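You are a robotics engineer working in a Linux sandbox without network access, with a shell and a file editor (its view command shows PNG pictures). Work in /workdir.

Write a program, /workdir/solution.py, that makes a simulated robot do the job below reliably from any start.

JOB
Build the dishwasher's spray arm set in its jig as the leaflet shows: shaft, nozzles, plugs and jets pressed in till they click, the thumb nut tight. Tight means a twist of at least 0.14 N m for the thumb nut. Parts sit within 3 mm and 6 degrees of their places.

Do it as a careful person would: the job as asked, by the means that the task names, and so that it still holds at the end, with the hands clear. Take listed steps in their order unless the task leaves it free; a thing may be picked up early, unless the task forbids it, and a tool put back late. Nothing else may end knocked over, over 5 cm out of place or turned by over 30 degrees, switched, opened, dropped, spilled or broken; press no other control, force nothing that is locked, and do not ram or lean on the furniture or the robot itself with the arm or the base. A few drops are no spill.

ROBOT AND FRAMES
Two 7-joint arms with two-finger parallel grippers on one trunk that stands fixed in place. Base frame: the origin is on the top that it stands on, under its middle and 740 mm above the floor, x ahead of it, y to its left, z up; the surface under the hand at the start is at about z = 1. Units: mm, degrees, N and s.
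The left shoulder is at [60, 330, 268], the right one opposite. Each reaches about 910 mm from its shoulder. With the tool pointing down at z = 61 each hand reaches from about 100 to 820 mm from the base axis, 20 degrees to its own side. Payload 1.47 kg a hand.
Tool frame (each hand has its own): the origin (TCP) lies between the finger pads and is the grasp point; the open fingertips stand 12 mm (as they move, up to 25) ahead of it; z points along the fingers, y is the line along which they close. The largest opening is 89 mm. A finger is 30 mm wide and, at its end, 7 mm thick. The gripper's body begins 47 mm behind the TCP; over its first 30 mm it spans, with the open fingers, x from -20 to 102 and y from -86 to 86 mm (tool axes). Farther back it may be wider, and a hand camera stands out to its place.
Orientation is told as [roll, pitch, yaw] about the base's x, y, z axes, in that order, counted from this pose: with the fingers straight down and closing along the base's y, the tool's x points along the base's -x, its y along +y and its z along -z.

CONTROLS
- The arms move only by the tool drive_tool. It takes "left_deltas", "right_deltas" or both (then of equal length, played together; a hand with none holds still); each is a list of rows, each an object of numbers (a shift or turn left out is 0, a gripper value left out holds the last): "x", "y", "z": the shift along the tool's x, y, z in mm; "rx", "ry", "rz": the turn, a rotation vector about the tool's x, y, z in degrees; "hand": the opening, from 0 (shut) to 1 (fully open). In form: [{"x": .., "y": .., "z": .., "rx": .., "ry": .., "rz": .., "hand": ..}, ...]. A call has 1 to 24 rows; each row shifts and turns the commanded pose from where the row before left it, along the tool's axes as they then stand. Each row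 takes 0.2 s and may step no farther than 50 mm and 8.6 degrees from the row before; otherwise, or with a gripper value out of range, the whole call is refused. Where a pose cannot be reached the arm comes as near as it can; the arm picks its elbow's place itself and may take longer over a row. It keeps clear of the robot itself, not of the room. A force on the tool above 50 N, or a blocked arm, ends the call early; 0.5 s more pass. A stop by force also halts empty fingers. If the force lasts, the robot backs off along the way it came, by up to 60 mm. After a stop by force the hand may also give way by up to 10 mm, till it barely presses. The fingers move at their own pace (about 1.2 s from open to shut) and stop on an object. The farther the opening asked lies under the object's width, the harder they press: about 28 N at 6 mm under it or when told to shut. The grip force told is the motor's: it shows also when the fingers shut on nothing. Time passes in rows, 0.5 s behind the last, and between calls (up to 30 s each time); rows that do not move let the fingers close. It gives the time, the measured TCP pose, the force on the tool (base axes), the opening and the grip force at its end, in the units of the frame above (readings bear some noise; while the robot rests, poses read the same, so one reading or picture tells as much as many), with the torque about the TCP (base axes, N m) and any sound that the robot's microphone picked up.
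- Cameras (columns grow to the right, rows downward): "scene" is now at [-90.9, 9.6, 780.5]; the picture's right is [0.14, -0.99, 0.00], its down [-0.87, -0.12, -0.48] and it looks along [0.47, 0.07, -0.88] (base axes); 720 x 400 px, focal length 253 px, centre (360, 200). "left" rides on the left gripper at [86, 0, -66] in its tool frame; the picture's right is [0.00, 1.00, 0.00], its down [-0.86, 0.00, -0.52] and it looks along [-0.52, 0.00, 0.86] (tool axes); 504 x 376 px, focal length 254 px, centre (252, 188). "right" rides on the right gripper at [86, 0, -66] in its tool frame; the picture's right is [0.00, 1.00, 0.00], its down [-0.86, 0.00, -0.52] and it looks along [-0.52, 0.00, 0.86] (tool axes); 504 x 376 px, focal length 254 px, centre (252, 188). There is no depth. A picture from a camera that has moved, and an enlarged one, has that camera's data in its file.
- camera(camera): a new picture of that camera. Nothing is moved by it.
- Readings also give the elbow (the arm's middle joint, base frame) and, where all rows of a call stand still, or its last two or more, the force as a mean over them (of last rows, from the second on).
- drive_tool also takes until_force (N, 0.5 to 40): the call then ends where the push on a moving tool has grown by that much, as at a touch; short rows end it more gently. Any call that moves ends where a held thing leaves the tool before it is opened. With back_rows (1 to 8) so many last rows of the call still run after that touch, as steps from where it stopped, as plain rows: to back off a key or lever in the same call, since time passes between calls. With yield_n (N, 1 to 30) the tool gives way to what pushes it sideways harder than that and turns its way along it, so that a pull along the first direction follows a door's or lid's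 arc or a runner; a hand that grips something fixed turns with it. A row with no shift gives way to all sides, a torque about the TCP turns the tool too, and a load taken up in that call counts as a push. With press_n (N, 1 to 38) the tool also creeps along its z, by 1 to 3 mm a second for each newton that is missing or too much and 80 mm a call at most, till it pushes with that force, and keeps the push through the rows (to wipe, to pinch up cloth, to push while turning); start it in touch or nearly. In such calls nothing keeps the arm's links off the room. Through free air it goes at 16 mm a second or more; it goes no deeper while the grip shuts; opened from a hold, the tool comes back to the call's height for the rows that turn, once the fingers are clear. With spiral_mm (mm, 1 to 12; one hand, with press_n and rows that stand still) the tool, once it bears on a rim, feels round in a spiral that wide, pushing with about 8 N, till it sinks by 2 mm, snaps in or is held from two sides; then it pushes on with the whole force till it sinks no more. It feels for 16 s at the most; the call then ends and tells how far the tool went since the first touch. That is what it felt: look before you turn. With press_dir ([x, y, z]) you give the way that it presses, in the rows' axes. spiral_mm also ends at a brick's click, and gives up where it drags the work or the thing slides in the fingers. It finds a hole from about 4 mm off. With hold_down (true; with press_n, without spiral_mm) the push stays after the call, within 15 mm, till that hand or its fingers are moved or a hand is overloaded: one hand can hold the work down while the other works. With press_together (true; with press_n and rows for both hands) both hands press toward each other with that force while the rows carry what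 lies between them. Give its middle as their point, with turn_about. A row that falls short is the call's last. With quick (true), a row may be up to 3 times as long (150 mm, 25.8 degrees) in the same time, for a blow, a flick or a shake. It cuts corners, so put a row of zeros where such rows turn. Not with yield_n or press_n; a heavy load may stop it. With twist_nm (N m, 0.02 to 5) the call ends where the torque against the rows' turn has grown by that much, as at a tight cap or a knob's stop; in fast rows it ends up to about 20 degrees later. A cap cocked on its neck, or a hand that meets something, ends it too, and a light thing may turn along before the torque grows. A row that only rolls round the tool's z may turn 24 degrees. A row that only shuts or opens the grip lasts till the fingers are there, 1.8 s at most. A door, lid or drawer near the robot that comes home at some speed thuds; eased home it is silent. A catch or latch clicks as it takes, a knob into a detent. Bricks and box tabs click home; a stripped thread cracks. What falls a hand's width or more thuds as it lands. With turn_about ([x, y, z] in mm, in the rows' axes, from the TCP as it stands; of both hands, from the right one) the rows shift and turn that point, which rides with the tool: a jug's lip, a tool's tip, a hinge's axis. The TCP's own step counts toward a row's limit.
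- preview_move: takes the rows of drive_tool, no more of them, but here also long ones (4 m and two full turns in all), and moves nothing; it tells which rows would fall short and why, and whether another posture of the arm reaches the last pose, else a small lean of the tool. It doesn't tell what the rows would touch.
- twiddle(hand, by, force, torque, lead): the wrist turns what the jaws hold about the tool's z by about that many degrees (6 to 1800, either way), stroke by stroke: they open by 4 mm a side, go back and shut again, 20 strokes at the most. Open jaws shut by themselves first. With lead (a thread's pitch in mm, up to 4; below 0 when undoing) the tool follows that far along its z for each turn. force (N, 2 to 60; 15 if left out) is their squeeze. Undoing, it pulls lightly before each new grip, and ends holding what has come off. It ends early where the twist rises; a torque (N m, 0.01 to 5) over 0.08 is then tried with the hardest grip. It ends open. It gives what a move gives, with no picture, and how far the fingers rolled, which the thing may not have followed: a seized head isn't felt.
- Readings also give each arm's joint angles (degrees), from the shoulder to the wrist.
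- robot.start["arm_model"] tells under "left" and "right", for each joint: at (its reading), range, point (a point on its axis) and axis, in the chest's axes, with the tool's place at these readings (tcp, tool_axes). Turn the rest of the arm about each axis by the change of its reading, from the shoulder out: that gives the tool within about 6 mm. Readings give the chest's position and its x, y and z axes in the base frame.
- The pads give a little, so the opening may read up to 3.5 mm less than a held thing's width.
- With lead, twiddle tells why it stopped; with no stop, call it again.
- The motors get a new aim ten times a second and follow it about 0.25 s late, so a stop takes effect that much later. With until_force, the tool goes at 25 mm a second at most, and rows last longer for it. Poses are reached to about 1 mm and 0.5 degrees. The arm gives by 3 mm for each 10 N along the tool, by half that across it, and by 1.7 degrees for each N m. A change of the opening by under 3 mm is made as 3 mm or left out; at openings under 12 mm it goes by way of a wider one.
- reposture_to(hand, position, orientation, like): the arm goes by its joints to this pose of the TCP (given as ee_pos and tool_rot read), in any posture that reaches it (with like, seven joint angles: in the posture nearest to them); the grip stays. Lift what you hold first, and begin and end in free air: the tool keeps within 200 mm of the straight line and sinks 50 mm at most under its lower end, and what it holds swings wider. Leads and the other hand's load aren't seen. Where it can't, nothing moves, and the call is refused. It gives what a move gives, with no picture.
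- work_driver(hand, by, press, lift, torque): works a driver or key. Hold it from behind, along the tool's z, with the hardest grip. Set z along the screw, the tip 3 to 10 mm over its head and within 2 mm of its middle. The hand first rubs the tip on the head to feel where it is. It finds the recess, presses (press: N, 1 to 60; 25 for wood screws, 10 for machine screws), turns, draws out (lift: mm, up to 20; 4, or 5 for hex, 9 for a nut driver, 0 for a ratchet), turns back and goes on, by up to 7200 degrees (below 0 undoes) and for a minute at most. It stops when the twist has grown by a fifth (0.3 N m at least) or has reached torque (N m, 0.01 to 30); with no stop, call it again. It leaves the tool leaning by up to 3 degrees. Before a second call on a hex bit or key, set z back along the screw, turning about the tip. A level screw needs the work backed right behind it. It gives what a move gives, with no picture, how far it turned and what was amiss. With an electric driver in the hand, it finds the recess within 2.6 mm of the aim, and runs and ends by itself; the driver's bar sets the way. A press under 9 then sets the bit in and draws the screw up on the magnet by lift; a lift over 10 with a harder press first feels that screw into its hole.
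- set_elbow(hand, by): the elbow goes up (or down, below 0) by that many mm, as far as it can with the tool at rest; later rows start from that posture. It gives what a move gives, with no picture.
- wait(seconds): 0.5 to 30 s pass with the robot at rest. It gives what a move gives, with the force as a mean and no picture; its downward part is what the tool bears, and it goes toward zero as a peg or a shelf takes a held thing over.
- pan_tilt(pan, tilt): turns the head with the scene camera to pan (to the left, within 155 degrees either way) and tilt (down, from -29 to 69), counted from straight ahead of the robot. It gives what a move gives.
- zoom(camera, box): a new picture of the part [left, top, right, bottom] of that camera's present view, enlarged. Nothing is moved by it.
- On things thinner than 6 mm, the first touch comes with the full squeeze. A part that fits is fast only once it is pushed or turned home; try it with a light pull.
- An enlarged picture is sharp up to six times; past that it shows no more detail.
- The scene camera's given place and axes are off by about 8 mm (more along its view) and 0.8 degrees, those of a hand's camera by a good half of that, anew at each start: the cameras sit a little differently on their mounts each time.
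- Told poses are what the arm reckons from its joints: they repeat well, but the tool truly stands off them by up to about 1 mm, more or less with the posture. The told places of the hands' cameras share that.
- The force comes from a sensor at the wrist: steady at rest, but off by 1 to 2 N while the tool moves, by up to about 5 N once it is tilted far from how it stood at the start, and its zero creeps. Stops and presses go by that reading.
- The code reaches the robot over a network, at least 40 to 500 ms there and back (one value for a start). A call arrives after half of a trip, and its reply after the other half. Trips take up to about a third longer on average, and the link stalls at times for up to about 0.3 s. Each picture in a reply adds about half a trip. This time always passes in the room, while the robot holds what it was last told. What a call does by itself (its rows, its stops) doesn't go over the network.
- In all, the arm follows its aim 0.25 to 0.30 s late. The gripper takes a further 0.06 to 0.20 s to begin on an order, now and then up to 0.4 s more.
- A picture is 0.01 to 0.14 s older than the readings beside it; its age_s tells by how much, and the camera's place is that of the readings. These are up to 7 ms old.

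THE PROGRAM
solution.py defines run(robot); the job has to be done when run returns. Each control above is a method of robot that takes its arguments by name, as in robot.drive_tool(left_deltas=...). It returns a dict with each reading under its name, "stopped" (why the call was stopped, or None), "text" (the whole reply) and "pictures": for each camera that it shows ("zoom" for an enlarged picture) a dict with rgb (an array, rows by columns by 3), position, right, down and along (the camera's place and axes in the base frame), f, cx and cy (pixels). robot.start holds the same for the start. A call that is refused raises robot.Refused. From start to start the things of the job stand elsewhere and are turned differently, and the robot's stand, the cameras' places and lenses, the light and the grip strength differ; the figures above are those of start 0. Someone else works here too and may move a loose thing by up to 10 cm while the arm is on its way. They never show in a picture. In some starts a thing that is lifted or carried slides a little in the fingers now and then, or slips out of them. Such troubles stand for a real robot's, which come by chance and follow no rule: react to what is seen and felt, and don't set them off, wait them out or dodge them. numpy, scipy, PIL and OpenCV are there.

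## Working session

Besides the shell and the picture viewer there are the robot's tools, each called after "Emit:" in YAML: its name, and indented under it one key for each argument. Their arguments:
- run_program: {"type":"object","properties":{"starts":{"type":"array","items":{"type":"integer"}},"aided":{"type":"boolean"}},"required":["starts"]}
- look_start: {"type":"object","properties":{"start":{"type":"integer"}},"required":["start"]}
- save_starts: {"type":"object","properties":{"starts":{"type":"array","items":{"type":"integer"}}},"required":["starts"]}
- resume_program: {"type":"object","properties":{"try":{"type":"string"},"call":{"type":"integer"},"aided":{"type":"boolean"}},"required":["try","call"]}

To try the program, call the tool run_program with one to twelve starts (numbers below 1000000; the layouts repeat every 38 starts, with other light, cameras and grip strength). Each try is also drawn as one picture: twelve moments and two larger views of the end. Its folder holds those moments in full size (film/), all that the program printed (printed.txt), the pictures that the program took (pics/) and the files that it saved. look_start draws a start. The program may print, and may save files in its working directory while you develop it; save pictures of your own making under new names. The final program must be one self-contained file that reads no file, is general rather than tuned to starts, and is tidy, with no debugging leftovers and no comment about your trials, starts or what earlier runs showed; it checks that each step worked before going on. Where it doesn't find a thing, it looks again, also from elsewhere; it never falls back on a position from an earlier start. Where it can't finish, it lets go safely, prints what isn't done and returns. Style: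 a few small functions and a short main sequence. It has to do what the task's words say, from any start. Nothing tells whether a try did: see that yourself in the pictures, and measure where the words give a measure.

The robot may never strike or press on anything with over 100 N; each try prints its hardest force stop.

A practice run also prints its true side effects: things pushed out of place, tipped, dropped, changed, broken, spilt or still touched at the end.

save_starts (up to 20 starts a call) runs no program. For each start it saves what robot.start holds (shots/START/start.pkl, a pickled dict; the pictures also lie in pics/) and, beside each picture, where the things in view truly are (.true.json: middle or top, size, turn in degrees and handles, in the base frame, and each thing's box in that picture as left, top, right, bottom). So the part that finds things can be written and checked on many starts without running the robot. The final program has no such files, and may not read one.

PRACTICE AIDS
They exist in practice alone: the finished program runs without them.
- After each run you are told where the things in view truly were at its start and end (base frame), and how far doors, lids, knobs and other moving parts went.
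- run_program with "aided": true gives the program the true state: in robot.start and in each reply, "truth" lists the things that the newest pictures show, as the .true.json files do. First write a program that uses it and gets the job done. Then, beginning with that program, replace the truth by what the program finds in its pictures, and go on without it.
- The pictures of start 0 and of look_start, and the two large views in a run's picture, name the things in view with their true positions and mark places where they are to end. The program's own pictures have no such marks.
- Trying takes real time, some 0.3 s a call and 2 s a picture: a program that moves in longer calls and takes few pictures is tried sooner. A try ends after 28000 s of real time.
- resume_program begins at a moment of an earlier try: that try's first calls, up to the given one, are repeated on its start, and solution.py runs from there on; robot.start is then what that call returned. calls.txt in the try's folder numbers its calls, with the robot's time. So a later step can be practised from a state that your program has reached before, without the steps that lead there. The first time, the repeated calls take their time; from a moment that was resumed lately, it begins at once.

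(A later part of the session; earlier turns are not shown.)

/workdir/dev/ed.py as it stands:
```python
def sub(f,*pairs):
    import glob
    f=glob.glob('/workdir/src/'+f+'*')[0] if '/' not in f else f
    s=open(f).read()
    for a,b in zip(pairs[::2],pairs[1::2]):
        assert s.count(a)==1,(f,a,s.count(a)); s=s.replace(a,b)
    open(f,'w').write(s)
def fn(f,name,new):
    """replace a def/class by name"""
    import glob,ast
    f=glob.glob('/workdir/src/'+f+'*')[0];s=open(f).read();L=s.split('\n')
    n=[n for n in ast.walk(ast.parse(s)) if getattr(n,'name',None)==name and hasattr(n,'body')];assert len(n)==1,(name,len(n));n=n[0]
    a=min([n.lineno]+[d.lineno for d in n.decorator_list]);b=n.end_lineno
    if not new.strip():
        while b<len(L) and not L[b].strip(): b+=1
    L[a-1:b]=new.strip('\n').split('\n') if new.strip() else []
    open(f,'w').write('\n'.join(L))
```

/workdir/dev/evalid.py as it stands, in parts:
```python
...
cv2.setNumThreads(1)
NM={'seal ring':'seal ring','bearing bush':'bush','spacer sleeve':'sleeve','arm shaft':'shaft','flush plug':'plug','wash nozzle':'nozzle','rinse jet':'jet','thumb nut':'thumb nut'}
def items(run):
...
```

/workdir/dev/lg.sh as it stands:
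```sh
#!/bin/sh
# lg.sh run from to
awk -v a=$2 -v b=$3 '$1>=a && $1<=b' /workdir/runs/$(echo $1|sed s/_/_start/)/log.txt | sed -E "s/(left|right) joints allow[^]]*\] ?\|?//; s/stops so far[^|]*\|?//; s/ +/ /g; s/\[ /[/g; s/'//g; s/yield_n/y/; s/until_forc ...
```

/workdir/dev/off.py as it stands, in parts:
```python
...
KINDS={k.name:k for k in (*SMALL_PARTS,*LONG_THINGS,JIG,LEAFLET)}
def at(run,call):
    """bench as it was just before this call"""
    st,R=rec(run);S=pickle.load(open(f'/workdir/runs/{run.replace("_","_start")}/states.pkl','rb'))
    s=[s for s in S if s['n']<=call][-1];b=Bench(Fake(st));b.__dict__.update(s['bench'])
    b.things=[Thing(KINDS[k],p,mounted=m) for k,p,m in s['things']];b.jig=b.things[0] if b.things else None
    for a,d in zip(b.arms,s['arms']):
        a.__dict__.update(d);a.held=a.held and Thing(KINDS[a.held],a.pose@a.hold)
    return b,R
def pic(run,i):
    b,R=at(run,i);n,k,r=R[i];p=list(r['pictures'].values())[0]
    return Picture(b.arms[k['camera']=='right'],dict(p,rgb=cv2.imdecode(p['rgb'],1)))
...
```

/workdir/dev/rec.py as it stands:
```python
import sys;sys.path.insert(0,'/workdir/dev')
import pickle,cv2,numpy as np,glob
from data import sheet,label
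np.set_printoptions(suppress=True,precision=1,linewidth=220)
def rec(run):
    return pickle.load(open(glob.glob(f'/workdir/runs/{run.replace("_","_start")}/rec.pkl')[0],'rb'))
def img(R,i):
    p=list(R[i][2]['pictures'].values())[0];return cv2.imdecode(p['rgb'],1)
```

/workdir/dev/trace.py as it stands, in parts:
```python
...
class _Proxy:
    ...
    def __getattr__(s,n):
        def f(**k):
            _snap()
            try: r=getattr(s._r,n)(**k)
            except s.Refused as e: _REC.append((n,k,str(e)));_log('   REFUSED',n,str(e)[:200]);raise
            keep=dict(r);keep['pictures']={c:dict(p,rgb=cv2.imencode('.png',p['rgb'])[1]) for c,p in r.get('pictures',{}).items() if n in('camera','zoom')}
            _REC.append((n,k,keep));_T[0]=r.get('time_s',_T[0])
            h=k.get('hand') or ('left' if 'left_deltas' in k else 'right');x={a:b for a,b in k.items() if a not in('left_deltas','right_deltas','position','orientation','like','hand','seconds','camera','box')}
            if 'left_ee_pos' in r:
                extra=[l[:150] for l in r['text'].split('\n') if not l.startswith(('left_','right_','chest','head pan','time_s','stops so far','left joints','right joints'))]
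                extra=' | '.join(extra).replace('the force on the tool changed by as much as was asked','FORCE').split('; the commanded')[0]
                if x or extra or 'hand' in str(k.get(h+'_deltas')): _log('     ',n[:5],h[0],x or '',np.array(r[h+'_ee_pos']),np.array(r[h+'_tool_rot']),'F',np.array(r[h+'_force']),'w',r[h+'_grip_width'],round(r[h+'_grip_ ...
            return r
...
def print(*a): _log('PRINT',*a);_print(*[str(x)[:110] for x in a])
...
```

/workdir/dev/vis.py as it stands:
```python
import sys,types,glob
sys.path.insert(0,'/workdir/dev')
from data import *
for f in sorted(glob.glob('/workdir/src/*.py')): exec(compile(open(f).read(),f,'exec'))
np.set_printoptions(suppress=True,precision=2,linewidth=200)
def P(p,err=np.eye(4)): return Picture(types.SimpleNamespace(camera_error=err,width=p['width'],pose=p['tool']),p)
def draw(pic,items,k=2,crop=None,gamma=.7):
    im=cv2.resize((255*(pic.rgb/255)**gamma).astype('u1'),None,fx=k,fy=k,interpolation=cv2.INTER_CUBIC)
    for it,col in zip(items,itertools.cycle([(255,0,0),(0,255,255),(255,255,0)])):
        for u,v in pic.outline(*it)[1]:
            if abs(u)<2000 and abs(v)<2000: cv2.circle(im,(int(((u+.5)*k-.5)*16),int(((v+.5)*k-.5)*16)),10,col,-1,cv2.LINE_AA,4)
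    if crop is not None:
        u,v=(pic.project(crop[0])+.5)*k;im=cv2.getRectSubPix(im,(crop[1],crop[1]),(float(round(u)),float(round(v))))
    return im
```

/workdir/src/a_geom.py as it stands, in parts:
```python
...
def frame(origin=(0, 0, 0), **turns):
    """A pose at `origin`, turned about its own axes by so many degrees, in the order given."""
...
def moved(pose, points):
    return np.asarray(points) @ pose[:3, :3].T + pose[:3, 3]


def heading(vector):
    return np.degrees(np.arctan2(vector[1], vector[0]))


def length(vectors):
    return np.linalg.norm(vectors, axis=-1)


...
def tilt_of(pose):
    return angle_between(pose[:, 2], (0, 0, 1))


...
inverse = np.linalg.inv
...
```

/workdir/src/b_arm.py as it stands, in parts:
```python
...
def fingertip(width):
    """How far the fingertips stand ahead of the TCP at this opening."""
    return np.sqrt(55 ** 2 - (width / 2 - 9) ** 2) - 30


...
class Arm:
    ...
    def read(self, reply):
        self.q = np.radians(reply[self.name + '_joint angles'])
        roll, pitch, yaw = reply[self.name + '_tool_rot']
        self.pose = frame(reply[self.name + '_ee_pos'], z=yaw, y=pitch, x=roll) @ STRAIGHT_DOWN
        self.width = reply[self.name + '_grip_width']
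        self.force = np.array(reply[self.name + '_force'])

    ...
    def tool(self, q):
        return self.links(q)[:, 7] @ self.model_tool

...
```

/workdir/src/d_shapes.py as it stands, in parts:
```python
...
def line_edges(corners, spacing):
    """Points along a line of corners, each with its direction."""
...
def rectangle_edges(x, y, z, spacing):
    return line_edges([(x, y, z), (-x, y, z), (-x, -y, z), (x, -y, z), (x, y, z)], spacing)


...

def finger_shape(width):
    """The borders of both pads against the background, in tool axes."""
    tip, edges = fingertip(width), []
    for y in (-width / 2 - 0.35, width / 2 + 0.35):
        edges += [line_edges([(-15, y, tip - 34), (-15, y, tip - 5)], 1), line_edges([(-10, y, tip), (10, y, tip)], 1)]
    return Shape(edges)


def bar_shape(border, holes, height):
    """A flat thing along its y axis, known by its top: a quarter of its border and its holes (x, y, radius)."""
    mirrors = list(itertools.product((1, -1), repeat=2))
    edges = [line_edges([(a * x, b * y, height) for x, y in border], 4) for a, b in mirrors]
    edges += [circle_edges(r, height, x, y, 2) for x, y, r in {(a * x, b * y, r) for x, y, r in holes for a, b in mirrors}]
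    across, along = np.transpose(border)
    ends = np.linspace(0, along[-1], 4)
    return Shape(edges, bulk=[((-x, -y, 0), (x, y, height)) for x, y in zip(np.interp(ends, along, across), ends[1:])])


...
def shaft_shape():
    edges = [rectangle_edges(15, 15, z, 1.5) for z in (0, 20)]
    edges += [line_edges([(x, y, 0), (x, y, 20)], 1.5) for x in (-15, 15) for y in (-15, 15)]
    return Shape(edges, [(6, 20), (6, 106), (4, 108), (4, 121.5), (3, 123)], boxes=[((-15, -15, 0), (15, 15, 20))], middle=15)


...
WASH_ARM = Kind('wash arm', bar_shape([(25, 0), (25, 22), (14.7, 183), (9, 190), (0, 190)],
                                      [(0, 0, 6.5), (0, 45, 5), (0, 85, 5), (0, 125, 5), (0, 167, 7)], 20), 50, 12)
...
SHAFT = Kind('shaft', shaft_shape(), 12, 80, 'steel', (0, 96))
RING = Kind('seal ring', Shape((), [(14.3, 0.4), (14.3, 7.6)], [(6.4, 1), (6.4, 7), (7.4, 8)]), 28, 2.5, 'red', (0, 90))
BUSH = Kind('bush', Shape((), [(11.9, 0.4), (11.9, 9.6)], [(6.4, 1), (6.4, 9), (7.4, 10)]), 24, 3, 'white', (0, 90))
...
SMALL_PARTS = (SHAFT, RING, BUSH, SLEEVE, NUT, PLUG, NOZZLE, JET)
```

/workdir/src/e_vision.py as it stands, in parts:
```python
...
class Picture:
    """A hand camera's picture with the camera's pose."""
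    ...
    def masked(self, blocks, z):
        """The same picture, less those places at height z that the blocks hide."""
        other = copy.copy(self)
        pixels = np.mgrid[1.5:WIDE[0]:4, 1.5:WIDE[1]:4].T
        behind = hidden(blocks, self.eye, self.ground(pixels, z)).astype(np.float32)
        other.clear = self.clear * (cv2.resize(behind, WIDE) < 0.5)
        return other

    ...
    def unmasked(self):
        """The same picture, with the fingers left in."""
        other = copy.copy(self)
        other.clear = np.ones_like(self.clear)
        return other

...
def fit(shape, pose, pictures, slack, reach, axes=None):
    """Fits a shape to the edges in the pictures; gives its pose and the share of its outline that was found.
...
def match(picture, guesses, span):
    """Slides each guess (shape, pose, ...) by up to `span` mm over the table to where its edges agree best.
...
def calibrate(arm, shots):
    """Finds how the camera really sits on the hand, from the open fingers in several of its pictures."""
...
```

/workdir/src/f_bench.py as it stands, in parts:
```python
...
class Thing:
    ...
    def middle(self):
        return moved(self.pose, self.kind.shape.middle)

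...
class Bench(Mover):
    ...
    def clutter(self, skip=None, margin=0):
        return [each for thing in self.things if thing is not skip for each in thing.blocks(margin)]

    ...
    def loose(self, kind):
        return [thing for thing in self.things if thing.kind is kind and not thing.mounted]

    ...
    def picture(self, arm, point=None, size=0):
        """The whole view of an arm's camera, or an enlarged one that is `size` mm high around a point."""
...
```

View /tmp/m.png

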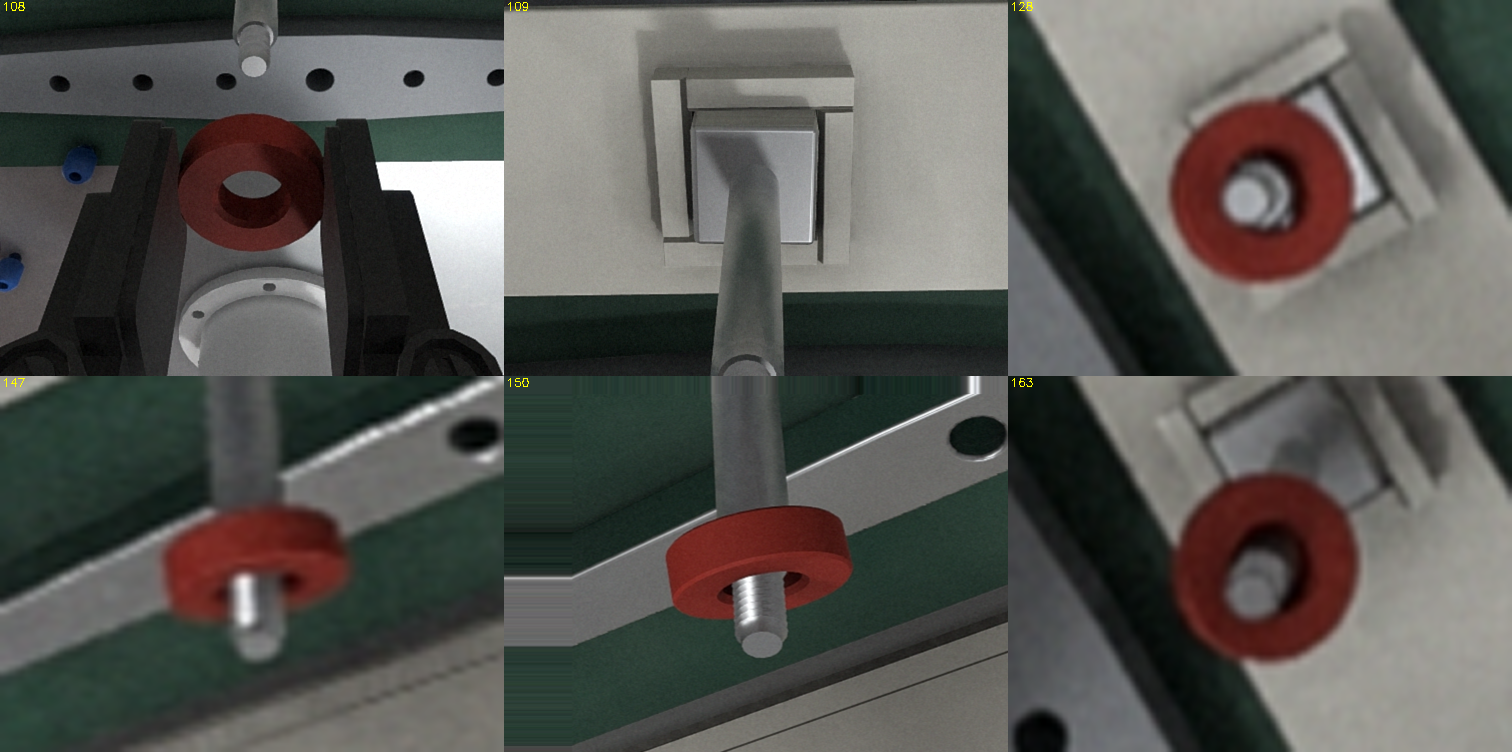

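```bash
cd /workdir && cat dev/evalhold.py | head -40; cat > /tmp/a.py <<'EOF'
import glob,re,numpy as np,collections
D=collections.defaultdict(list)
for f in sorted(glob.glob('/workdir/runs/02[34]_*/log.txt')):
    kind=None
    for l in open(f):
        m=re.search(r'MOUNT ([a-z ]+)',l)
        if m: kind=m[1].strip()
        if ' hold ' in l and 'None' not in l:
            v=[float(x) for x in re.findall(r'-?\d+\.?\d*(?:e-?\d+)?',l)]
            if len(v)>=9: D[kind].append(v[2:9])
            if len(v)>=9 and (abs(v[3])>.9 or abs(v[5])>1.2 or v[2]<.5): print(f[14:25],kind,re.sub(' +',' ',l.strip()))
np.set_printoptions(suppress=True,precision=2,linewidth=200)
for k,v in D.items(): print(k,len(v),'mean',np.mean(v,0),'sd',np.std(v,0))
EOF
python /tmp/a.py; sh dev/lg.sh 024_13 574 610 170
```

```text
exec(open('/workdir/dev/off.py').read())
import re
def cases(run):
    L=open(f'/workdir/runs/{run.replace("_","_start")}/log.txt').read().split('\n')
    for j,l in enumerate(L):
        if 'MOUNT' in l: cur=l.split('MOUNT ')[1].split(' (')[0];place=eval(l[l.index('('):]);first=True
        if ' locate ' in l and first:
            first=False;n=int(l.split()[0]);m=[int(x.split()[0]) for x in L[j:j+12] if 'yield_n' in x]
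            yield cur,place,n,m
if __name__=='__main__':
  for run in sys.argv[1:]:
    o=[]
    for cur,place,n,m in cases(run):
        k=KINDS[cur];b0,R=at(run,n-1-(k in LONG_THINGS));b,_=at(run,n);i=[a.held is not None for a in b.arms].index(True);a=b.arms[i];h0=b0.arms[i].hold
        e=at(run,m[0])[0].arms[i].pose;bk=JIG if k is SHAFT else WASH_ARM if k in(PLUG,NOZZLE) else RINSE_ARM if k is JET else SHAFT
        base=[t for t in b.things if t.kind is bk and t.mounted][0];home=moved(base.pose,place)
        f=lambda h:((e@h)[:3,3]-home)@STRAIGHT_DOWN[:3,:3]@frame(z=heading(e[:3,0]*(-1,1,1)))[:3,:3]
        dep={SHAFT:12,PLUG:8,NOZZLE:8,JET:8}.get(k,123-place[2])
        o.append(f"{cur[:3]} {f(a.hold)[0]:.1f},{f(a.hold)[1]:.1f}|{f(h0)[0]:.1f} d{dep+f(h0)[2]:.1f}")
    print(run,'; '.join(o))
023_start0/ nozzle 354 788.5 hold 0.49 [-0.3 -0.1 0.8] r[ 0. -0.7 -0. ] at [-0.4 0. 36.3]
023_start0/ nozzle 413 908.8 hold 0.62 [-1. 0.6 0.6] r[ 0. -0.3 0. ] at [-0.6 0. 35.6]
023_start0/ sleeve 450 982.5 hold 0.74 [-1.2 0.3 1.4] r[0. 1.9 0. ] at [-0.5 0.1 34.8]
023_start0/ rinse arm 468 1018.2 hold 0.7 [-0.7 0.6 1.4] r[-0. -0.5 -0.2] at [-0.2 0.1 30.6]
023_start0/ jet 591 1264.9 hold 0.49 [-0.1 0.1 0.2] r[ 0. -0. -0.] at [-0.3 0.1 35.7]
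023_start0/ thumb nut 627 1332.7 hold 0.57 [0.6 0.4 1.9] r[ 0. 0.9 -0. ] at [ 0.5 0.1 33.1]
023_start13 shaft 88 187.6 hold 0.65 [-1.4 0.2 0.3] r[ 0.1 -0. 0.6] at [ -1.5 -0.1 104.7]
023_start13 seal ring 108 223.9 hold 0.71 [-1.2 -0.3 0.9] r[-0. 0.1 0. ] at [-1.1 0. 28.7]
023_start18 wash arm 139 322.5 hold 0.83 [-1.3 -0.3 0.6] r[-0. 0.2 -0. ] at [-1.4 -0.1 32.7]
023_start18 nozzle 329 714.6 hold 0.62 [-1.2 0.2 0.1] r[ 0. -0.3 0. ] at [-0.4 0.2 34.8]
023_start18 nozzle 338 733.6 hold 0.22 [-1.4 -0.2 0. ] r[ 0. -1.2 0. ] at [-1.8 0. 34.8]
023_start18 nozzle 347 769.1 hold 0.27 [-1.2 -0. 0.1] r[ 0. -1.4 0. ] at [-3. -0. 34.8]
024_start0/ shaft 87 208.6 hold 0.72 [-2.3 -0.3 5.8] r[ 0.2 3.1 -1. ] at [ -1.1 -0.3 110.4]
024_start13 rinse arm 396 721.7 hold 0.57 [-2.6 -0. 2.5] r[0. 0.3 0.1] at [-3.5 -0. 35.3]
024_start13 bush 575 1042.0 hold 0.64 [-1. 0. 0.] r[ 0. -4.8 0. ] at [-0.4 0. 27.6]
024_start18 rinse arm 414 893.5 hold 0.7 [-1.4 0.1 1.8] r[ 0. -0.1 -0. ] at [-0.7 0.1 29.9]
024_start2/ seal ring 109 256.5 hold 0.71 [-2.6 -0.1 3.1] r[ 0.1 -0.9 -0.1] at [-2.8 -0.1 30.3]
shaft 11 mean [ 0.64 -0.66 -0.15  0.67  0.05  0.2  -0.02] sd [0.05 0.65 0.3  1.63 0.17 1.09 1.05]
seal ring 11 mean [ 0.66 -0.4  -0.07  0.65  0.01  1.15 -0.01] sd [0.05 0.84 0.28 0.87 0.03 1.11 0.03]
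bush 15 mean [ 0.65 -0.17 -0.17  0.18  0.   -0.02  0.  ] sd [0.06 0.45 0.36 0.21 0.   1.39 0.  ]
wash arm 9 mean [ 0.75 -0.59  0.04  0.66  0.    0.07  0.01] sd [0.06 0.33 0.41 0.37 0.   0.23 0.09]
plug 18 mean [ 0.7  -0.18  0.1   0.27 -0.01 -0.08  0.  ] sd [0.03 0.31 0.43 0.3  0.05 0.28 0.  ]
nozzle 45 mean [ 0.61 -0.39 -0.01  0.23  0.   -0.56  0.  ] sd [0.09 0.41 0.27 0.24 0.03 0.31 0.  ]
sleeve 7 mean [ 0.75 -0.27  0.03  0.59 -0.01  1.14  0.  ] sd [0.06 0.64 0.16 0.49 0.03 0.46 0.  ]
rinse arm 6 mean [ 0.62 -0.97  0.07  1.12  0.   -0.13 -0.07] sd [0.06 0.85 0.27 0.87 0.   0.24 0.11]
jet 25 mean [ 0.61 -0.09  0.08  0.11  0.   -0.64  0.  ] sd [0.05 0.25 0.46 0.13 0.04 0.31 0.  ]
thumb nut 5 mean [0.64 0.1  0.12 0.64 0.   0.1  0.  ] sd [0.08 0.7  0.53 0.68 0.06 0.64 0.  ]
 575 1042.0 hold 0.64 [-1. 0. 0.] r[0. -4.8 0. ] at [-0.4 0. 27.6]
 576 1042.0 locate rinse arm 0.57 [0. -9.3 -0. ] r[0. 0. -0.5] at [319.2 21.7 111.9]
 577 1044.1 drive r [318.6 20.5 176.5] [0.1 5.1 -89.7] F [0.3 0.4 0.2] w 24.0 28 
 577 1044.1 home [319.2 19.8 139.4] now [318.6 20.5 176.5]
 578 1045.7 drive r {uf: 6} [319.5 20.2 167.4] [0. 5.1 -89.7] F [0.3 0.4 0.1] w 24.0 28 
 579 1048.0 drive r {y: 1, uf: 7} [319.6 20.6 163.5] [0.1 4.9 -89.1] F [0.1 -0.1 0.8] w 24.0 28 st 9: FORCE
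 580 1054.7 drive r {press_n: 9, spiral_mm: 4} [319.1 27.5 138.3] [0.3 4.4 -89.1] F [1. 1.1 2. ] w 24.0 28 the right tool went since the first touch: [-1.0, 6.1, -25.1] |
 581 1055.8 drive r {y: 2, uf: 8} [319.6 26.8 138.7] [0.5 5.2 -89. ] F [1.1 0.8 0.6] w 24.0 28 st 3: FORCE
 582 1057.0 drive r [319.6 26.8 138.6] [0.5 5.2 -89. ] F [0.4 0.3 0.5] w 32.0 0 
 583 1058.3 drive r [318.7 21.3 198.4] [0.5 5.3 -89. ] F [0. 0.4 0.3] w 32.0 0 
 584 1060.3 drive r [318.7 21.6 198.2] [0.5 5.3 -89. ] F [-0.1 0.5 0.4] w 88.8 0 
 586 1061.9 filled True 0.79 [-0.4 8.7 0.3] r[-0. 0.1 -0. ]
 586 1061.9 MOUNT thumb nut (0.0, 0.0, 10.0)
 588 1066.4 drive l [212.2 329.9 459.7] [0. -29.8 -179.8] F [-0.2 0.5 -0.9] w 43.5 0 
 592 1073.5 refresh left True thumb nut[210 -294 11]t0 [2.6 -1.4 0. ]
 593 1074.5 drive l [209.6 -292.6 80. ] [0. 0.4 150.4] F [-0.1 0.4 -0.2] w 43.5 0 
 594 1077.1 drive l {uf: 8} [208.7 -293.9 32.1] [0.4 0.6 149.9] F [-0.1 0.6 -0.4] w 43.5 0 
 595 1078.5 drive l [210. -294. 32.5] [0.6 0.3 149.9] F [0.3 0.3 0.1] w 30.1 28 
 596 1080.1 drive l [208.7 -293.4 93.1] [-0.1 0.4 149.9] F [-0.2 0.6 -1.3] w 30.1 28 
 600 1085.1 hold 0.7 [0.7 0.1 0. ] r[0.1 0.5 -0. ] at [0.4 0.1 30.5]
 601 1085.1 locate bush 0.65 [0.8 7.4 -0. ] r[0. 0. -0.] at [320. 29.2 121.9]
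 602 1086.5 drive l [319.8 29.8 179.2] [0.4 -0.6 -179.5] F [-0.1 0.5 -1.1] w 30.1 28 
 602 1086.5 home [319.9 29.3 152.4] now [319.8 29.8 179.2]
 603 1088.8 drive l {uf: 6} [319.8 29.1 170.2] [-0.1 -0.6 -179.5] F [-0.1 0.3 -0.9] w 30.1 28 
 604 1092.0 drive l {y: 1, uf: 7} [320.8 29.8 161.7] [0. -0.1 -179.4] F [2.2 0.4 -0.4] w 30.1 28 
 605 1157.9 twidd l {by: 1800, force: 15, torque: 0.22, lead: 1.25} [320. 29.7 156.6] [0.9 -0.1 -29.7] F [-0.1 0.5 -0.6] w 45.1 0 fingers rolled: 1110.0 | strokes: 7
 606 1221.3 twidd l {by: 1800, force: 15, torque: 0.22, lead: 1.25} [319.9 30. 153.1] [-0.1 -0.4 -19.5] F [-0.1 0.5 -0.4] w 45.1 0 fingers rolled: 890.0 | strokes: 6
 607 1246.3 twidd l {by: 1800, force: 15, torque: 0.22, lead: 1.25} [320.1 30.2 152.7] [-0.5 0.1 47.2] F [0. 0.4 -0.4] w 44.5 0 fingers rolled: 132.0 | strokes: 3 | stopp
 608 1247.5 drive l [319.7 30.7 207.2] [-0.5 0.1 47.3] F [0. 0.2 -0.5] w 44.5 0 
```

```bash
cd /workdir && grep -l "slipped\|left the tool" runs/*/log.txt; for f in $(grep -l "slipped" runs/*/log.txt); do echo == $f; grep -B4 -A3 "slipped" $f | sed -E "s/(left|right) joints allow[^]]*\] ?\|?//; s/ +/ /g" | cut -c1-170; done | head -70
```

```text
runs/023_start0/log.txt
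runs/024_start13/log.txt
runs/024_start24/log.txt
== runs/023_start0/log.txt
 162 360.8 refresh left True plug[499 498 13]t0 [1.7 1.9 0. ]
 164 365.6 drive l {'until_force': 8} [498.9 498.2 37.1] [ -0.5 0. -165. ] F [ 0.1 0.1 -0.2] w 34.7 0 
 165 367.7 drive l [498.9 498.3 37.1] [ -0.5 0. -165. ] F [ 0. -0.1 -0.2] w 20.7 28 
 166 369.4 drive l [498.3 498.1 97.8] [ -0.5 0. -165. ] F [ 0.2 0. -0.2] w 0.0 21 stopped in row 5 (left hand): the held thing left the tool
 166 369.4 PRINT Trying again: the plug slipped out of the fingers
 167 371.5 drive l [498.4 498.2 97.8] [ -0.5 0. -165. ] F [ 0.3 0.1 -0.2] w 34.7 0 
 170 374.2 refresh left True plug[541 552 11]t0 [-0.8 0.8 0. ]
 172 379.0 drive l {'until_force': 8} [541.5 551.2 34.4] [ -0.1 0. -165.1] F [-0.2 -0.2 0.3] w 34.7 0 
--
 535 1153.8 refresh left True jet[ 548 -123 10]t0 [-0.6 1. 0. ]
 537 1158.7 drive l {'until_force': 8} [ 548.1 -123.3 35.8] [-0.1 0.1 74.8] F [0.3 0. 0.9] w 27.2 0 
 538 1160.4 drive l [ 547.9 -123.1 35.4] [-0.1 0. 74.8] F [0.5 0.3 0.9] w 14.0 28 
 541 1166.8 repos l [446.5 240.9 230.2] [-0.2 0.5 87.4] F [-0.1 0.8 -0.3] w 0.0 22 heard: thud | stopped (left hand): the held thing left the tool
 541 1166.8 PRINT Trying again: the jet slipped out of the fingers
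 542 1169.6 drive l [447.6 238.3 231.8] [-0.3 0.5 87.3] F [0.6 0.7 0.5] w 88.8 0 
 545 1171.2 scan left [430. 287. 239.] pics 2
 549 1176.5 scan left [371. 467. 239.] pics 3 jet[452 248 9]t90
== runs/024_start13/log.txt
 511 928.4 drive l [ 413.8 -240. 73.6] [ 0.1 -26.2 -4.2] F [ 0. -0.1 0. ] w 27.5 0 
 512 931.0 drive l {'until_force': 8} [ 433.6 -241.8 31.2] [ -0.1 -25.9 -3.8] F [ 0.1 0. -0.2] w 27.5 0 
 513 932.4 drive l [ 433.5 -241.8 31.3] [ -0.1 -26. -3.8] F [0. 0.4 0.2] w 13.6 28 
 514 933.7 drive l [ 416.6 -238.8 85. ] [ 0. -25.9 -3.8] F [ 0.1 0.1 -0.5] w 0.0 23 stopped in row 4 (left hand): the held thing left the tool
 514 933.7 PRINT Trying again: the jet slipped out of the fingers
 518 940.8 drive r [ 212.5 -330.3 460. ] [ -0.2 -29.7 -180. ] F [0.1 0.5 0.3] w 88.8 0 
 523 943.6 scan right [ 411. -209. 239.] pics 4
 527 949.6 scan right [ 369. -309. 239.] pics 3 jet[ 436 -245 9]t90
```

```bash
cd /workdir && cp -r src /tmp/src_024 && python - <<'EOF'
import sys;sys.path.insert(0,'dev')
from ed import *
fn('g_','check_hold','''
def check_hold(arm, picture):
    """Finds in a picture whether the part has slid or swung between the fingers; tells how well it was made out."""
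    kind, view = arm.held.kind, picture.unmasked()
    pad, held = picture.tool @ frame((0, 0, fingertip(arm.width) - 5)), picture.tool @ arm.hold
    pose, support = fit(kind.shape, held, [view], (1.5, 0.3, 0.03, 0.3, 1, 1), 2.5, pad)
    support -= 0.1 * max(0, length((pose - held)[:3, 3]) - 1.5)
    slid = [(kind.shape, pad @ frame((0, 0, slide), y=swing) @ inverse(pad) @ held)
            for slide in range(-12, 9, 2) for swing in range(-35, 36, 5)]
    for _, _, guess in match(view, slid, 1)[:4]:
        other, better = fit(kind.shape, guess, [view], (0.1, 0.3, 3, 0.3, 4, 1), 2.5, pad)
        if better - 0.1 > support:
            pose, support = other, better - 0.1
    arm.hold = inverse(picture.tool) @ pose
    return support
''')
EOF
cat > dev/evalhold.py <<'EOF'
exec(open('/workdir/dev/off.py').read())
NAMES={'shaft':'arm shaft','seal ring':'seal ring','bush':'bearing bush','wash arm':'wash arm','rinse arm':'rinse arm','plug':'flush plug','nozzle':'wash nozzle','jet':'rinse jet','sleeve':'spacer sleeve','thumb nut':'thumb nut'}
def cases(run):
    for l in open(f'/workdir/runs/{run.replace("_","_start")}/log.txt'):
        if 'MOUNT' in l: cur=l.split('MOUNT ')[1].split(' (')[0];place=eval(l[l.index('('):])
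        if ' hold ' in l and 'None' not in l: yield cur,place,int(l.split()[0])-1
def truth(R,i,name,near):
    c=[t for t in R[i][2].get('truth',[]) if t['name'].startswith(NAMES[name])]
    return min(c,key=lambda t:length(np.array(t['centre'])-near),default=None)
if __name__=='__main__':
  np.set_printoptions(precision=1)
  for run in sys.argv[1:]:
    for cur,place,n in cases(run):
        b,R=at(run,n);a=[a for a in b.arms if a.held][0];h0=a.hold.copy();p=pic(run,n);t0=time.time()
        s=check_hold(a,p);h1=a.hold;dt=time.time()-t0
        ry=lambda h:np.degrees(np.arctan2(-h[0,2],-h[2,2]))
        t=truth(R,n,cur,a.pose[:3,3]);o=f'{run} {n} {cur[:6]:6s} s{s:.2f} d{(h1-h0)[[0,2],3]} r{ry(h1):.1f}'
        if t: o+=f" | true dz {((a.pose@h1)[2,3]+KINDS[cur].shape.height/2-t['centre'][2]):.1f} tilt {t['tilt']}"
        pad=frame((0,0,fingertip(a.width)-5))
        for z,y in ((-3,0),(7,0),(2,20)):
            a.hold=pad@inverse(frame((0,0,z),y=y))@inverse(pad)@h0;s=check_hold(a,p);o+=f' | s{s:.2f} {(a.hold-h1)[[0,2],3]} r{ry(a.hold):.0f}'
        print(' '.join(o.split()),f'{dt:.1f}s')
EOF
(python dev/evalhold.py 024_0 024_2 024_13 > /tmp/o1 &  python dev/evalhold.py 024_18 024_24 > /tmp/o2; wait); cat /tmp/o1 /tmp/o2
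```

```text
024_0 86 shaft s0.72 d[-2.2 4.9] r-0.9 | true dz -5.4 tilt 1 | s0.77 [ 0.8 -1.9] r-1 | s0.71 [ 0. -0.] r-1 | s0.72 [0. 0.] r-1 1.0s
024_0 113 seal r s0.64 d[-0.2 0. ] r0.4 | true dz -2.5 tilt 1 | s0.54 [-0.6 0.5] r-1 | s0.53 [-0.7 0.6] r-0 | s0.54 [-0.4 0.4] r1 0.5s
024_0 135 bush s0.69 d[-0.2 0. ] r0.1 | true dz -0.9 tilt 1 | s0.61 [-0.7 0.6] r-0 | s0.61 [-0.5 0.5] r-0 | s0.59 [ 0.1 -0.1] r-0 0.5s
024_0 158 wash a s0.62 d[-0.6 0.8] r-0.1 | true dz -1.3 tilt 0 | s0.66 [-0.3 0.1] r-0 | s0.62 [-0. -0.] r-0 | s0.62 [-0. -0.] r-0 9.8s
024_2 86 shaft s0.60 d[-2.2 5.2] r-1.5 | true dz -5.0 tilt 1 | s0.60 [ 0.1 -0.5] r-2 | s0.60 [ 0.1 -0.5] r-2 | s0.60 [ 0.2 -0.6] r-2 1.0s
024_2 108 seal r s0.56 d[0.6 0. ] r1.7 | true dz 0.1 tilt 1 | s0.61 [-3.1 3. ] r-1 | s0.52 [-1.1 1.1] r2 | s0.51 [-1. 1.] r1 0.5s
024_13 76 shaft s0.67 d[-2.5 4.6] r-1.4 | true dz -5.0 tilt 1 | s0.75 [ 0.8 -1.7] r-1 | s0.67 [ 0. -0.1] r-1 | s0.67 [ 0.1 -0.1] r-1 0.9s
024_13 97 seal r s0.61 d[ 0.3 -0. ] r1.1 | true dz -0.2 tilt 0 | s0.56 [-3.1 3. ] r-2 | s0.56 [-1.8 1.8] r-0 | s0.54 [-0.6 0.7] r1 0.4s
024_13 121 bush s0.64 d[0.6 0. ] r0.2 | true dz 0.3 tilt 0 | s0.59 [-1.3 1.2] r-1 | s0.59 [-1.3 1.2] r-1 | s0.59 [-1.3 1.2] r-1 0.4s
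024_13 145 wash a s0.71 d[-0.6 0.9] r-0.1 | true dz -1.2 tilt 0 | s0.71 [ 0. -0.] r-0 | s0.71 [ 0. -0.] r-0 | s0.71 [ 0. -0.] r-0 9.7s
024_13 168 plug s0.70 d[-0. 0.] r-0.1 | true dz 0.1 tilt 1 | s0.63 [-0.6 0.7] r0 | s0.63 [-0.6 0.8] r0 | s0.56 [ 0.5 -0.4] r0 0.5s
024_13 189 plug s0.70 d[0.2 0. ] r-0.0 | true dz 0.3 tilt 0 | s0.63 [-1.1 1.3] r-0 | s0.63 [-1.1 1.3] r-0 | s0.63 [-1.4 1.6] r0 0.5s
024_13 207 nozzle s0.60 d[-0.2 -0. ] r-0.6 | true dz -0.3 tilt 0 | s0.55 [-1. 0.9] r-1 | s0.56 [-1. 1.2] r-0 | s0.52 [-0.1 -0.1] r-1 0.4s
024_13 228 nozzle s0.65 d[ 0.2 -0. ] r-0.3 | true dz -0.3 tilt 1 | s0.59 [-1.3 1.2] r-1 | s0.59 [-1.1 1.1] r-0 | s0.56 [-0.4 0.5] r-0 0.4s
024_13 262 nozzle s0.66 d[-0.2 0. ] r-0.5 | true dz -0.6 tilt 0 | s0.56 [-0.8 0.8] r-0 | s0.57 [-1. 1.2] r0 | s0.57 [-0.4 0.1] r-1 0.4s
024_13 283 nozzle s0.60 d[ 0.2 -0. ] r-0.6 | true dz 0.1 tilt 1 | s0.54 [-1.1 1. ] r-1 | s0.54 [-1.2 1.1] r-1 | s0.56 [-1.4 1.5] r-0 0.4s
024_13 303 nozzle s0.61 d[0.3 0. ] r-0.3 | true dz -0.0 tilt 1 | s0.54 [-1. 1.] r-0 | s0.55 [-0.8 0.6] r-1 | s0.56 [-1.5 1.6] r-0 0.4s
024_13 355 nozzle s0.70 d[-0.4 0. ] r-0.1 | true dz 0.2 tilt 1 | s0.61 [-0.7 0.6] r-0 | s0.63 [-0.7 0.9] r0 | s0.61 [-0.2 0.2] r-0 0.4s
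024_13 374 sleeve s0.76 d[0.6 0. ] r0.6 | true dz 0.3 tilt 1 | s0.72 [-0.9 0.9] r1 | s0.72 [-0.9 0.9] r1 | s0.72 [-0.8 0.8] r1 0.5s
024_13 395 rinse s0.42 d[-1.1 6.4] r-1.6 | true dz -6.3 tilt 11 | s0.47 [ 0.5 -3.4] r-0 | s0.41 [ 1.3 -3.4] r0 | s0.42 [ 0. -0.] r-2 9.2s
024_13 428 jet s0.54 d[0.3 0. ] r-0.5 | true dz 0.7 tilt 1 | s0.55 [-2.7 3. ] r0 | s0.51 [-1. 1.2] r0 | s0.50 [-1.1 1.4] r0 0.4s
024_13 463 jet s0.60 d[-0.1 -0. ] r-0.2 | true dz 0.2 tilt 1 | s0.52 [-2.8 3. ] r0 | s0.53 [-1.1 1.4] r0 | s0.53 [-0.6 0.4] r-1 0.4s
024_13 483 jet s0.70 d[-0.2 0. ] r-0.2 | true dz -0.2 tilt 1 | s0.61 [-1.1 0.8] r-1 | s0.63 [-0.9 1.2] r1 | s0.60 [-0. -0.1] r-1 0.4s
024_13 555 jet s0.60 d[ 0.1 -0. ] r-0.1 | true dz 0.3 tilt 1 | s0.54 [-0.7 0.9] r1 | s0.55 [-1. 1.] r-0 | s0.54 [-1.1 1.4] r1 0.4s
024_13 574 bush s0.56 d[-0.6 0. ] r-2.5 | true dz -1.4 tilt 8 | s0.55 [-0.2 -0.3] r-6 | s0.55 [-0.1 -0.3] r-5 | s0.54 [ 0.2 -0.6] r-6 0.4s
024_13 599 thumb s0.70 d[0.7 0. ] r0.5 | true dz -0.1 tilt 1 | s0.62 [-0.9 0.8] r-0 | s0.62 [-1.4 1.2] r-0 | s0.62 [-1.4 1.2] r-0 0.6s
024_18 83 shaft s0.67 d[-2.2 3.2] r-2.1 | true dz -3.9 tilt 0 | s0.75 [ 0.5 -0.3] r-1 | s0.68 [ 0.3 -0.3] r-2 | s0.65 [0.4 0.4] r-1 1.0s
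024_18 103 seal r s0.66 d[-0.2 -0. ] r1.6 | true dz -0.8 tilt 1 | s0.59 [-2.9 3. ] r-1 | s0.61 [-0.9 0.9] r1 | s0.58 [-0.3 0.4] r2 0.4s
024_18 126 bush s0.70 d[-0.3 0. ] r-0.4 | true dz -0.4 tilt 0 | s0.62 [-0.6 0.6] r-1 | s0.61 [-0.4 0.4] r-1 | s0.62 [-0.6 0.6] r-1 0.4s
024_18 149 wash a s0.71 d[-0.6 1. ] r0.1 | true dz -1.3 tilt 0 | s0.71 [-0. -0.] r0 | s0.71 [-0. -0.] r0 | s0.71 [ 0. -0.] r0 9.5s
024_18 185 plug s0.71 d[-0. -0.] r0.5 | true dz 0.0 tilt 2 | s0.63 [-0.9 1. ] r0 | s0.63 [-1. 1.2] r1 | s0.61 [-0.1 0.1] r0 0.4s
024_18 237 plug s0.66 d[-0.1 0. ] r-0.0 | true dz -0.2 tilt 2 | s0.59 [-0.7 0.7] r-0 | s0.59 [-0.7 0.7] r-0 | s0.59 [-0.6 0.5] r-0 0.4s
024_18 256 nozzle s0.65 d[-0.4 0. ] r-0.2 | true dz -0.3 tilt 0 | s0.57 [-0.8 0.7] r-0 | s0.58 [-1.1 1.3] r0 | s0.55 [-0.5 0.4] r-1 0.4s
024_18 277 nozzle s0.59 d[-0.1 0. ] r-0.4 | true dz 0.1 tilt 0 | s0.56 [-1.1 1. ] r-1 | s0.55 [-1.1 1.2] r-0 | s0.51 [-0.5 0.2] r-1 0.4s
024_18 314 nozzle s0.62 d[-0.4 0. ] r-0.1 | true dz 0.1 tilt 0 | s0.55 [-0.5 0.5] r-0 | s0.55 [-0.5 0.5] r-0 | s0.54 [-0.5 0.3] r-1 0.4s
024_18 333 nozzle s0.57 d[-0. -0.] r-0.3 | true dz -0.7 tilt 1 | s0.55 [-1.2 1. ] r-1 | s0.52 [-0.7 0.7] r-1 | s0.53 [-0.7 0.5] r-1 0.4s
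024_18 352 nozzle s0.64 d[-0.2 0. ] r0.0 | true dz 0.2 tilt 0 | s0.57 [-0.9 0.8] r-0 | s0.56 [-0.7 0.7] r-0 | s0.55 [-0.7 1.1] r1 0.4s
024_18 372 nozzle s0.57 d[-0.2 0. ] r-0.1 | true dz -0.2 tilt 0 | s0.53 [-1. 0.8] r-1 | s0.53 [-1. 1.1] r0 | s0.51 [-0.4 0.3] r-1 0.4s
024_18 391 sleeve s0.84 d[ 0.1 -0. ] r1.0 | true dz -0.3 tilt 1 | s0.75 [-0.4 0.5] r1 | s0.75 [-0.5 0.6] r1 | s0.75 [-0.7 0.7] r1 0.5s
024_18 413 rinse s0.58 d[-0.8 1.6] r-0.2 | true dz -1.5 tilt 0 | s0.56 [0.5 1.4] r-0 | s0.58 [0.2 0.1] r-0 | s0.59 [-0.2 0.1] r-0 9.6s
024_18 435 jet s0.59 d[ 0.1 -0. ] r-0.1 | true dz -0.7 tilt 0 | s0.50 [-2.8 3. ] r0 | s0.50 [-0.5 0.9] r1 | s0.50 [-0.9 1.3] r1 0.4s
024_18 455 jet s0.63 d[-0.1 0. ] r0.1 | true dz 0.1 tilt 1 | s0.56 [-0.9 0.8] r-0 | s0.55 [-0.6 0.6] r0 | s0.55 [-0.6 0.4] r-0 0.4s
024_18 490 jet s0.61 d[ 0.1 -0. ] r-0.3 | true dz 39.5 tilt 29 | s0.53 [-2.7 3. ] r0 | s0.50 [-0.7 1. ] r0 | s0.53 [-0.3 0.1] r-1 0.4s
024_18 555 jet s0.70 d[-0.2 -0. ] r-0.3 | true dz 38.8 tilt 90 | s0.60 [-0.6 0.5] r-1 | s0.59 [-1. 1.2] r0 | s0.60 [-0.1 -0.1] r-1 0.4s
024_18 609 jet s0.57 d[-0.1 0. ] r-0.2 | true dz -0.4 tilt 1 | s0.49 [-1.1 0.9] r-1 | s0.50 [-0.9 1.2] r0 | s0.48 [-0.8 0.5] r-1 0.4s
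024_24 121 shaft s0.71 d[-0.4 0. ] r0.1 | true dz -0.6 tilt 1 | s0.80 [-1.1 3. ] r-1 | s0.69 [-1.2 2.8] r-1 | s0.69 [-1.1 2.8] r-1 1.0s
024_24 142 seal r s0.66 d[0.4 0. ] r1.5 | true dz 0.1 tilt 0 | s0.67 [-2.8 3. ] r-2 | s0.61 [-1.1 1.2] r1 | s0.60 [-1. 1.1] r1 0.4s
024_24 165 bush s0.57 d[ 0.2 -0. ] r0.4 | true dz -0.2 tilt 1 | s0.50 [-0.9 1. ] r-0 | s0.50 [-0.9 1. ] r-0 | s0.47 [-0. 0.1] r2 0.4s
```

```bash
cd /workdir && python - <<'EOF'
import sys;sys.path.insert(0,'dev')
from ed import *
fn('g_','check_hold','''
def check_hold(arm, picture):
    """Finds in a picture how the part sits between the fingers, even if it slid or swung; tells how well."""
    kind, view = arm.held.kind, picture.unmasked()
    pad, held = picture.tool @ frame((0, 0, fingertip(arm.width) - 5)), picture.tool @ arm.hold
    pose, support = fit(kind.shape, held, [view], (1.5, 0.3, 0.1, 0.3, 2, 1), 2.5, pad)
    if kind in SMALL_PARTS and (support < 0.5 or length(moved(pose - held, (0, 0, kind.grip))) > 1.4):
        slid = [(kind.shape, pad @ frame((0, 0, slide), y=swing) @ inverse(pad) @ held)
                for slide in range(-12, 9) for swing in range(-35, 36, 5)]
        fits = [fit(kind.shape, guess, [view], (0.1, 0.3, 3, 0.3, 4, 1), 2.5, pad) for _, _, guess in match(view, slid, 0)[:4]]
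        pose, support = max([(pose, support - 0.1), *fits], key=lambda result: result[1])
    arm.hold = inverse(picture.tool) @ pose
    return support
''')
EOF
cat > /tmp/b.py <<'EOF'
__name__='x'
exec(open('/workdir/dev/evalhold.py').read())
import collections
src=open('/workdir/src/d_shapes.py').read()
for extra in map(float,sys.argv[1:]):
  s=src[src.index('def finger_shape'):src.index('def bar_shape')].replace('0.35',str(extra));exec(s)
  D=collections.defaultdict(list)
  for run in '024_0 024_2 024_13 024_15 024_18 024_24'.split():
    b0,R=at(run,0);st=rec(run)[0]
    for a in b0.arms: a.read(st);calibrate(a,[st['pictures'][a.name]])
    for cur,place,n in cases(run):
        b,R=at(run,n);i=[a.held is not None for a in b.arms].index(True);a=b.arms[i];a.camera_error=b0.arms[i].camera_error
        p=list(R[n][2]['pictures'].values())[0];p=Picture(a,dict(p,rgb=cv2.imdecode(p['rgb'],1))).unmasked()
        pad=p.tool@frame((0,0,fingertip(a.width)-5));held=p.tool@a.hold
        pose,s=fit(KINDS[cur].shape,held,[p],(3,.3,3,.3,2,1),2.5,pad);h=inverse(p.tool)@pose
        D[cur].append([s,*(h-a.hold)[[0,2],3],np.degrees(np.arctan2(-h[0,2],-h[2,2]))])
  print(extra)
  for k,v in D.items(): print('  ',k,len(v),np.median(v,0),np.std(v,0))
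EOF
(python /tmp/b.py 0.35 > /tmp/o1 &  python /tmp/b.py 0.75 > /tmp/o2; wait); cat /tmp/o1 /tmp/o2
```

```text
0.35
   shaft 6 [ 0.7 -1.8  4.   1.2] [0.1 0.3 1.4 1.3]
   seal ring 6 [ 0.7 -2.5  2.8 -1. ] [0.  0.5 0.8 0.4]
   bush 7 [ 0.7 -0.8  0.7 -0.6] [0.1 0.4 0.8 1.5]
   wash arm 4 [ 0.8 -0.7  0.9 -0.1] [0.  0.2 0.2 0.1]
   plug 6 [ 0.7 -1.   1.3 -0. ] [0.  0.3 0.1 0.3]
   nozzle 18 [ 0.7 -1.4  1.5 -0.2] [0.  0.2 0.2 0.2]
   sleeve 3 [ 0.8 -0.4  1.   1. ] [0.  0.4 0.5 0.3]
   rinse arm 3 [ 0.7 -1.4  1.8 -0.6] [0.1 0.4 0.8 0.3]
   jet 13 [ 0.6 -1.2  1.3 -0. ] [0.  0.3 0.3 0.4]
   thumb nut 2 [ 0.7 -0.2  0.8  0.1] [0.  0.  0.  0.1]
0.75
   shaft 6 [ 0.7 -1.3  4.8  1.9] [0.  0.6 1.9 1. ]
   seal ring 6 [ 0.7 -1.7  2.2 -1.1] [0.  0.5 0.8 0.3]
   bush 7 [ 0.7  0.   0.  -0.6] [0.1 0.4 0.8 1.5]
   wash arm 4 [ 0.8  0.2  0.3 -0.1] [0.  0.2 0.1 0.1]
   plug 6 [ 0.7 -0.2  0.7 -0. ] [0.  0.3 0.1 0.3]
   nozzle 18 [ 0.7 -0.7  0.9 -0.1] [0.  0.2 0.2 0.2]
   sleeve 3 [0.8 0.5 0.4 1. ] [0.  0.4 0.5 0.3]
   rinse arm 3 [ 0.7 -0.5  1.1 -0.2] [0.1 0.6 0.4 0.3]
   jet 13 [ 0.7 -0.5  0.8  0.1] [0.  0.3 0.3 0.4]
   thumb nut 2 [0.7 0.7 0.2 0.1] [0.  0.  0.  0.1]
```

```bash
cd /workdir && python - <<'EOF'
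import sys;sys.path.insert(0,'dev')
from ed import *
sub('d_','(-width / 2 - 0.35, width / 2 + 0.35)','(-width / 2 - 0.75, width / 2 + 0.75)',
 '''    edges = [rectangle_edges(15, 15, z, 1.5) for z in (0, 20)]
    edges += [line_edges([(x, y, 0), (x, y, 20)], 1.5) for x in (-15, 15) for y in (-15, 15)]
''','''    edges = [rectangle_edges(14.7, 14.7, z, 1.5) for z in (0, 19.8)]
    edges += [line_edges([(x, y, 0), (x, y, 20)], 1.5) for x in (-14.7, 14.7) for y in (-14.7, 14.7)]
''','[(14.3, 0.4), (14.3, 7.6)]','[(14.1, 0.4), (14.1, 7.6)]')
EOF
sed -i "s/.replace('0.35',str(extra))/.replace('0.75',str(extra))/" /tmp/b.py; python /tmp/b.py 0.75 | head -3
cat > /tmp/c.py <<'EOF'
exec(open('/workdir/dev/off.py').read())
for run,n in (('024_0',169),('024_0',172),('024_0',183),('024_24',182),('024_24',199),('024_0',151)):
    b,R=at(run,n);thing=b.loose(WASH_ARM)[0];picture=pic(run,n).masked(b.clutter(thing),thing.middle[2])
    for z in (0,2):
      for slack in ((3,3,.3,.1,.1,2),(3,3,1.5,.5,.5,2)):
        level=frame((*thing.pose[:2,3],z),z=heading(thing.pose[:,0]))
        guess = match(picture, [(thing.kind.shape, level @ frame(z=turn)) for turn in (-1, 0, 1)], 12)[0][2]
        pose, support = fit(thing.kind.shape, guess, [picture], slack, 3)
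        print(run,n,z,slack[2],round(support,2),pose[:3,3],round(tilt_of(pose),1),picture.clear.mean().round(2))
EOF
python /tmp/c.py
```

```text
0.75
   shaft 6 [ 0.8 -2.1  4.4  0. ] [0.  2.1 2.8 1.5]
   seal ring 6 [ 0.7 -0.8  1.1 -0.8] [0.  0.5 0.7 0.2]
024_0 169 0 0.3 0.52 [431.8 592.2  -0.3] 0.0 0.78
024_0 169 0 1.5 0.65 [431.4 592.1  -1.4] 0.2 0.78
024_0 169 2 0.3 0.3 [433.4 592.8   1.9] 0.0 0.78
024_0 169 2 1.5 0.64 [431.5 592.1  -1.1] 0.2 0.78
024_0 172 0 0.3 0.53 [432.1 592.8  -0.2] 0.0 0.84
024_0 172 0 1.5 0.68 [431.6 592.5  -1.7] 0.2 0.84
024_0 172 2 0.3 0.4 [433.2 593.1   1.9] 0.0 0.84
024_0 172 2 1.5 0.62 [431.9 592.7  -0.8] 0.2 0.84
024_0 183 0 0.3 0.51 [431.7 592.2  -0.3] 0.0 0.78
024_0 183 0 1.5 0.65 [431.2 592.1  -1.5] 0.1 0.78
024_0 183 2 0.3 0.33 [434.9 593.    2. ] 0.0 0.78
024_0 183 2 1.5 0.48 [433.1 592.7   1.2] 0.6 0.78
024_24 182 0 0.3 0.67 [130.4 -60.6  -0.2] 0.0 0.76
024_24 182 0 1.5 0.82 [130.2 -59.8  -1.9] 0.3 0.76
024_24 182 2 0.3 0.51 [131.5 -62.5   1.8] 0.1 0.76
024_24 182 2 1.5 0.79 [130.3 -60.1  -1.3] 0.3 0.76
024_24 199 0 0.3 0.69 [110.3 -63.   -0.2] 0.0 0.75
024_24 199 0 1.5 0.85 [109.9 -62.1  -1.9] 0.4 0.75
024_24 199 2 0.3 0.45 [110.7 -64.9   1.8] 0.1 0.75
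024_24 199 2 1.5 0.82 [110.1 -62.3  -1.4] 0.3 0.75
024_0 151 0 0.3 0.83 [273.6 102.3   0.2] 0.0 0.76
024_0 151 0 1.5 0.87 [273.6 102.1   0.9] 0.2 0.76
024_0 151 2 0.3 0.76 [273.6 101.8   1.6] 0.1 0.76
024_0 151 2 1.5 0.87 [273.6 102.1   1.1] 0.2 0.76
```

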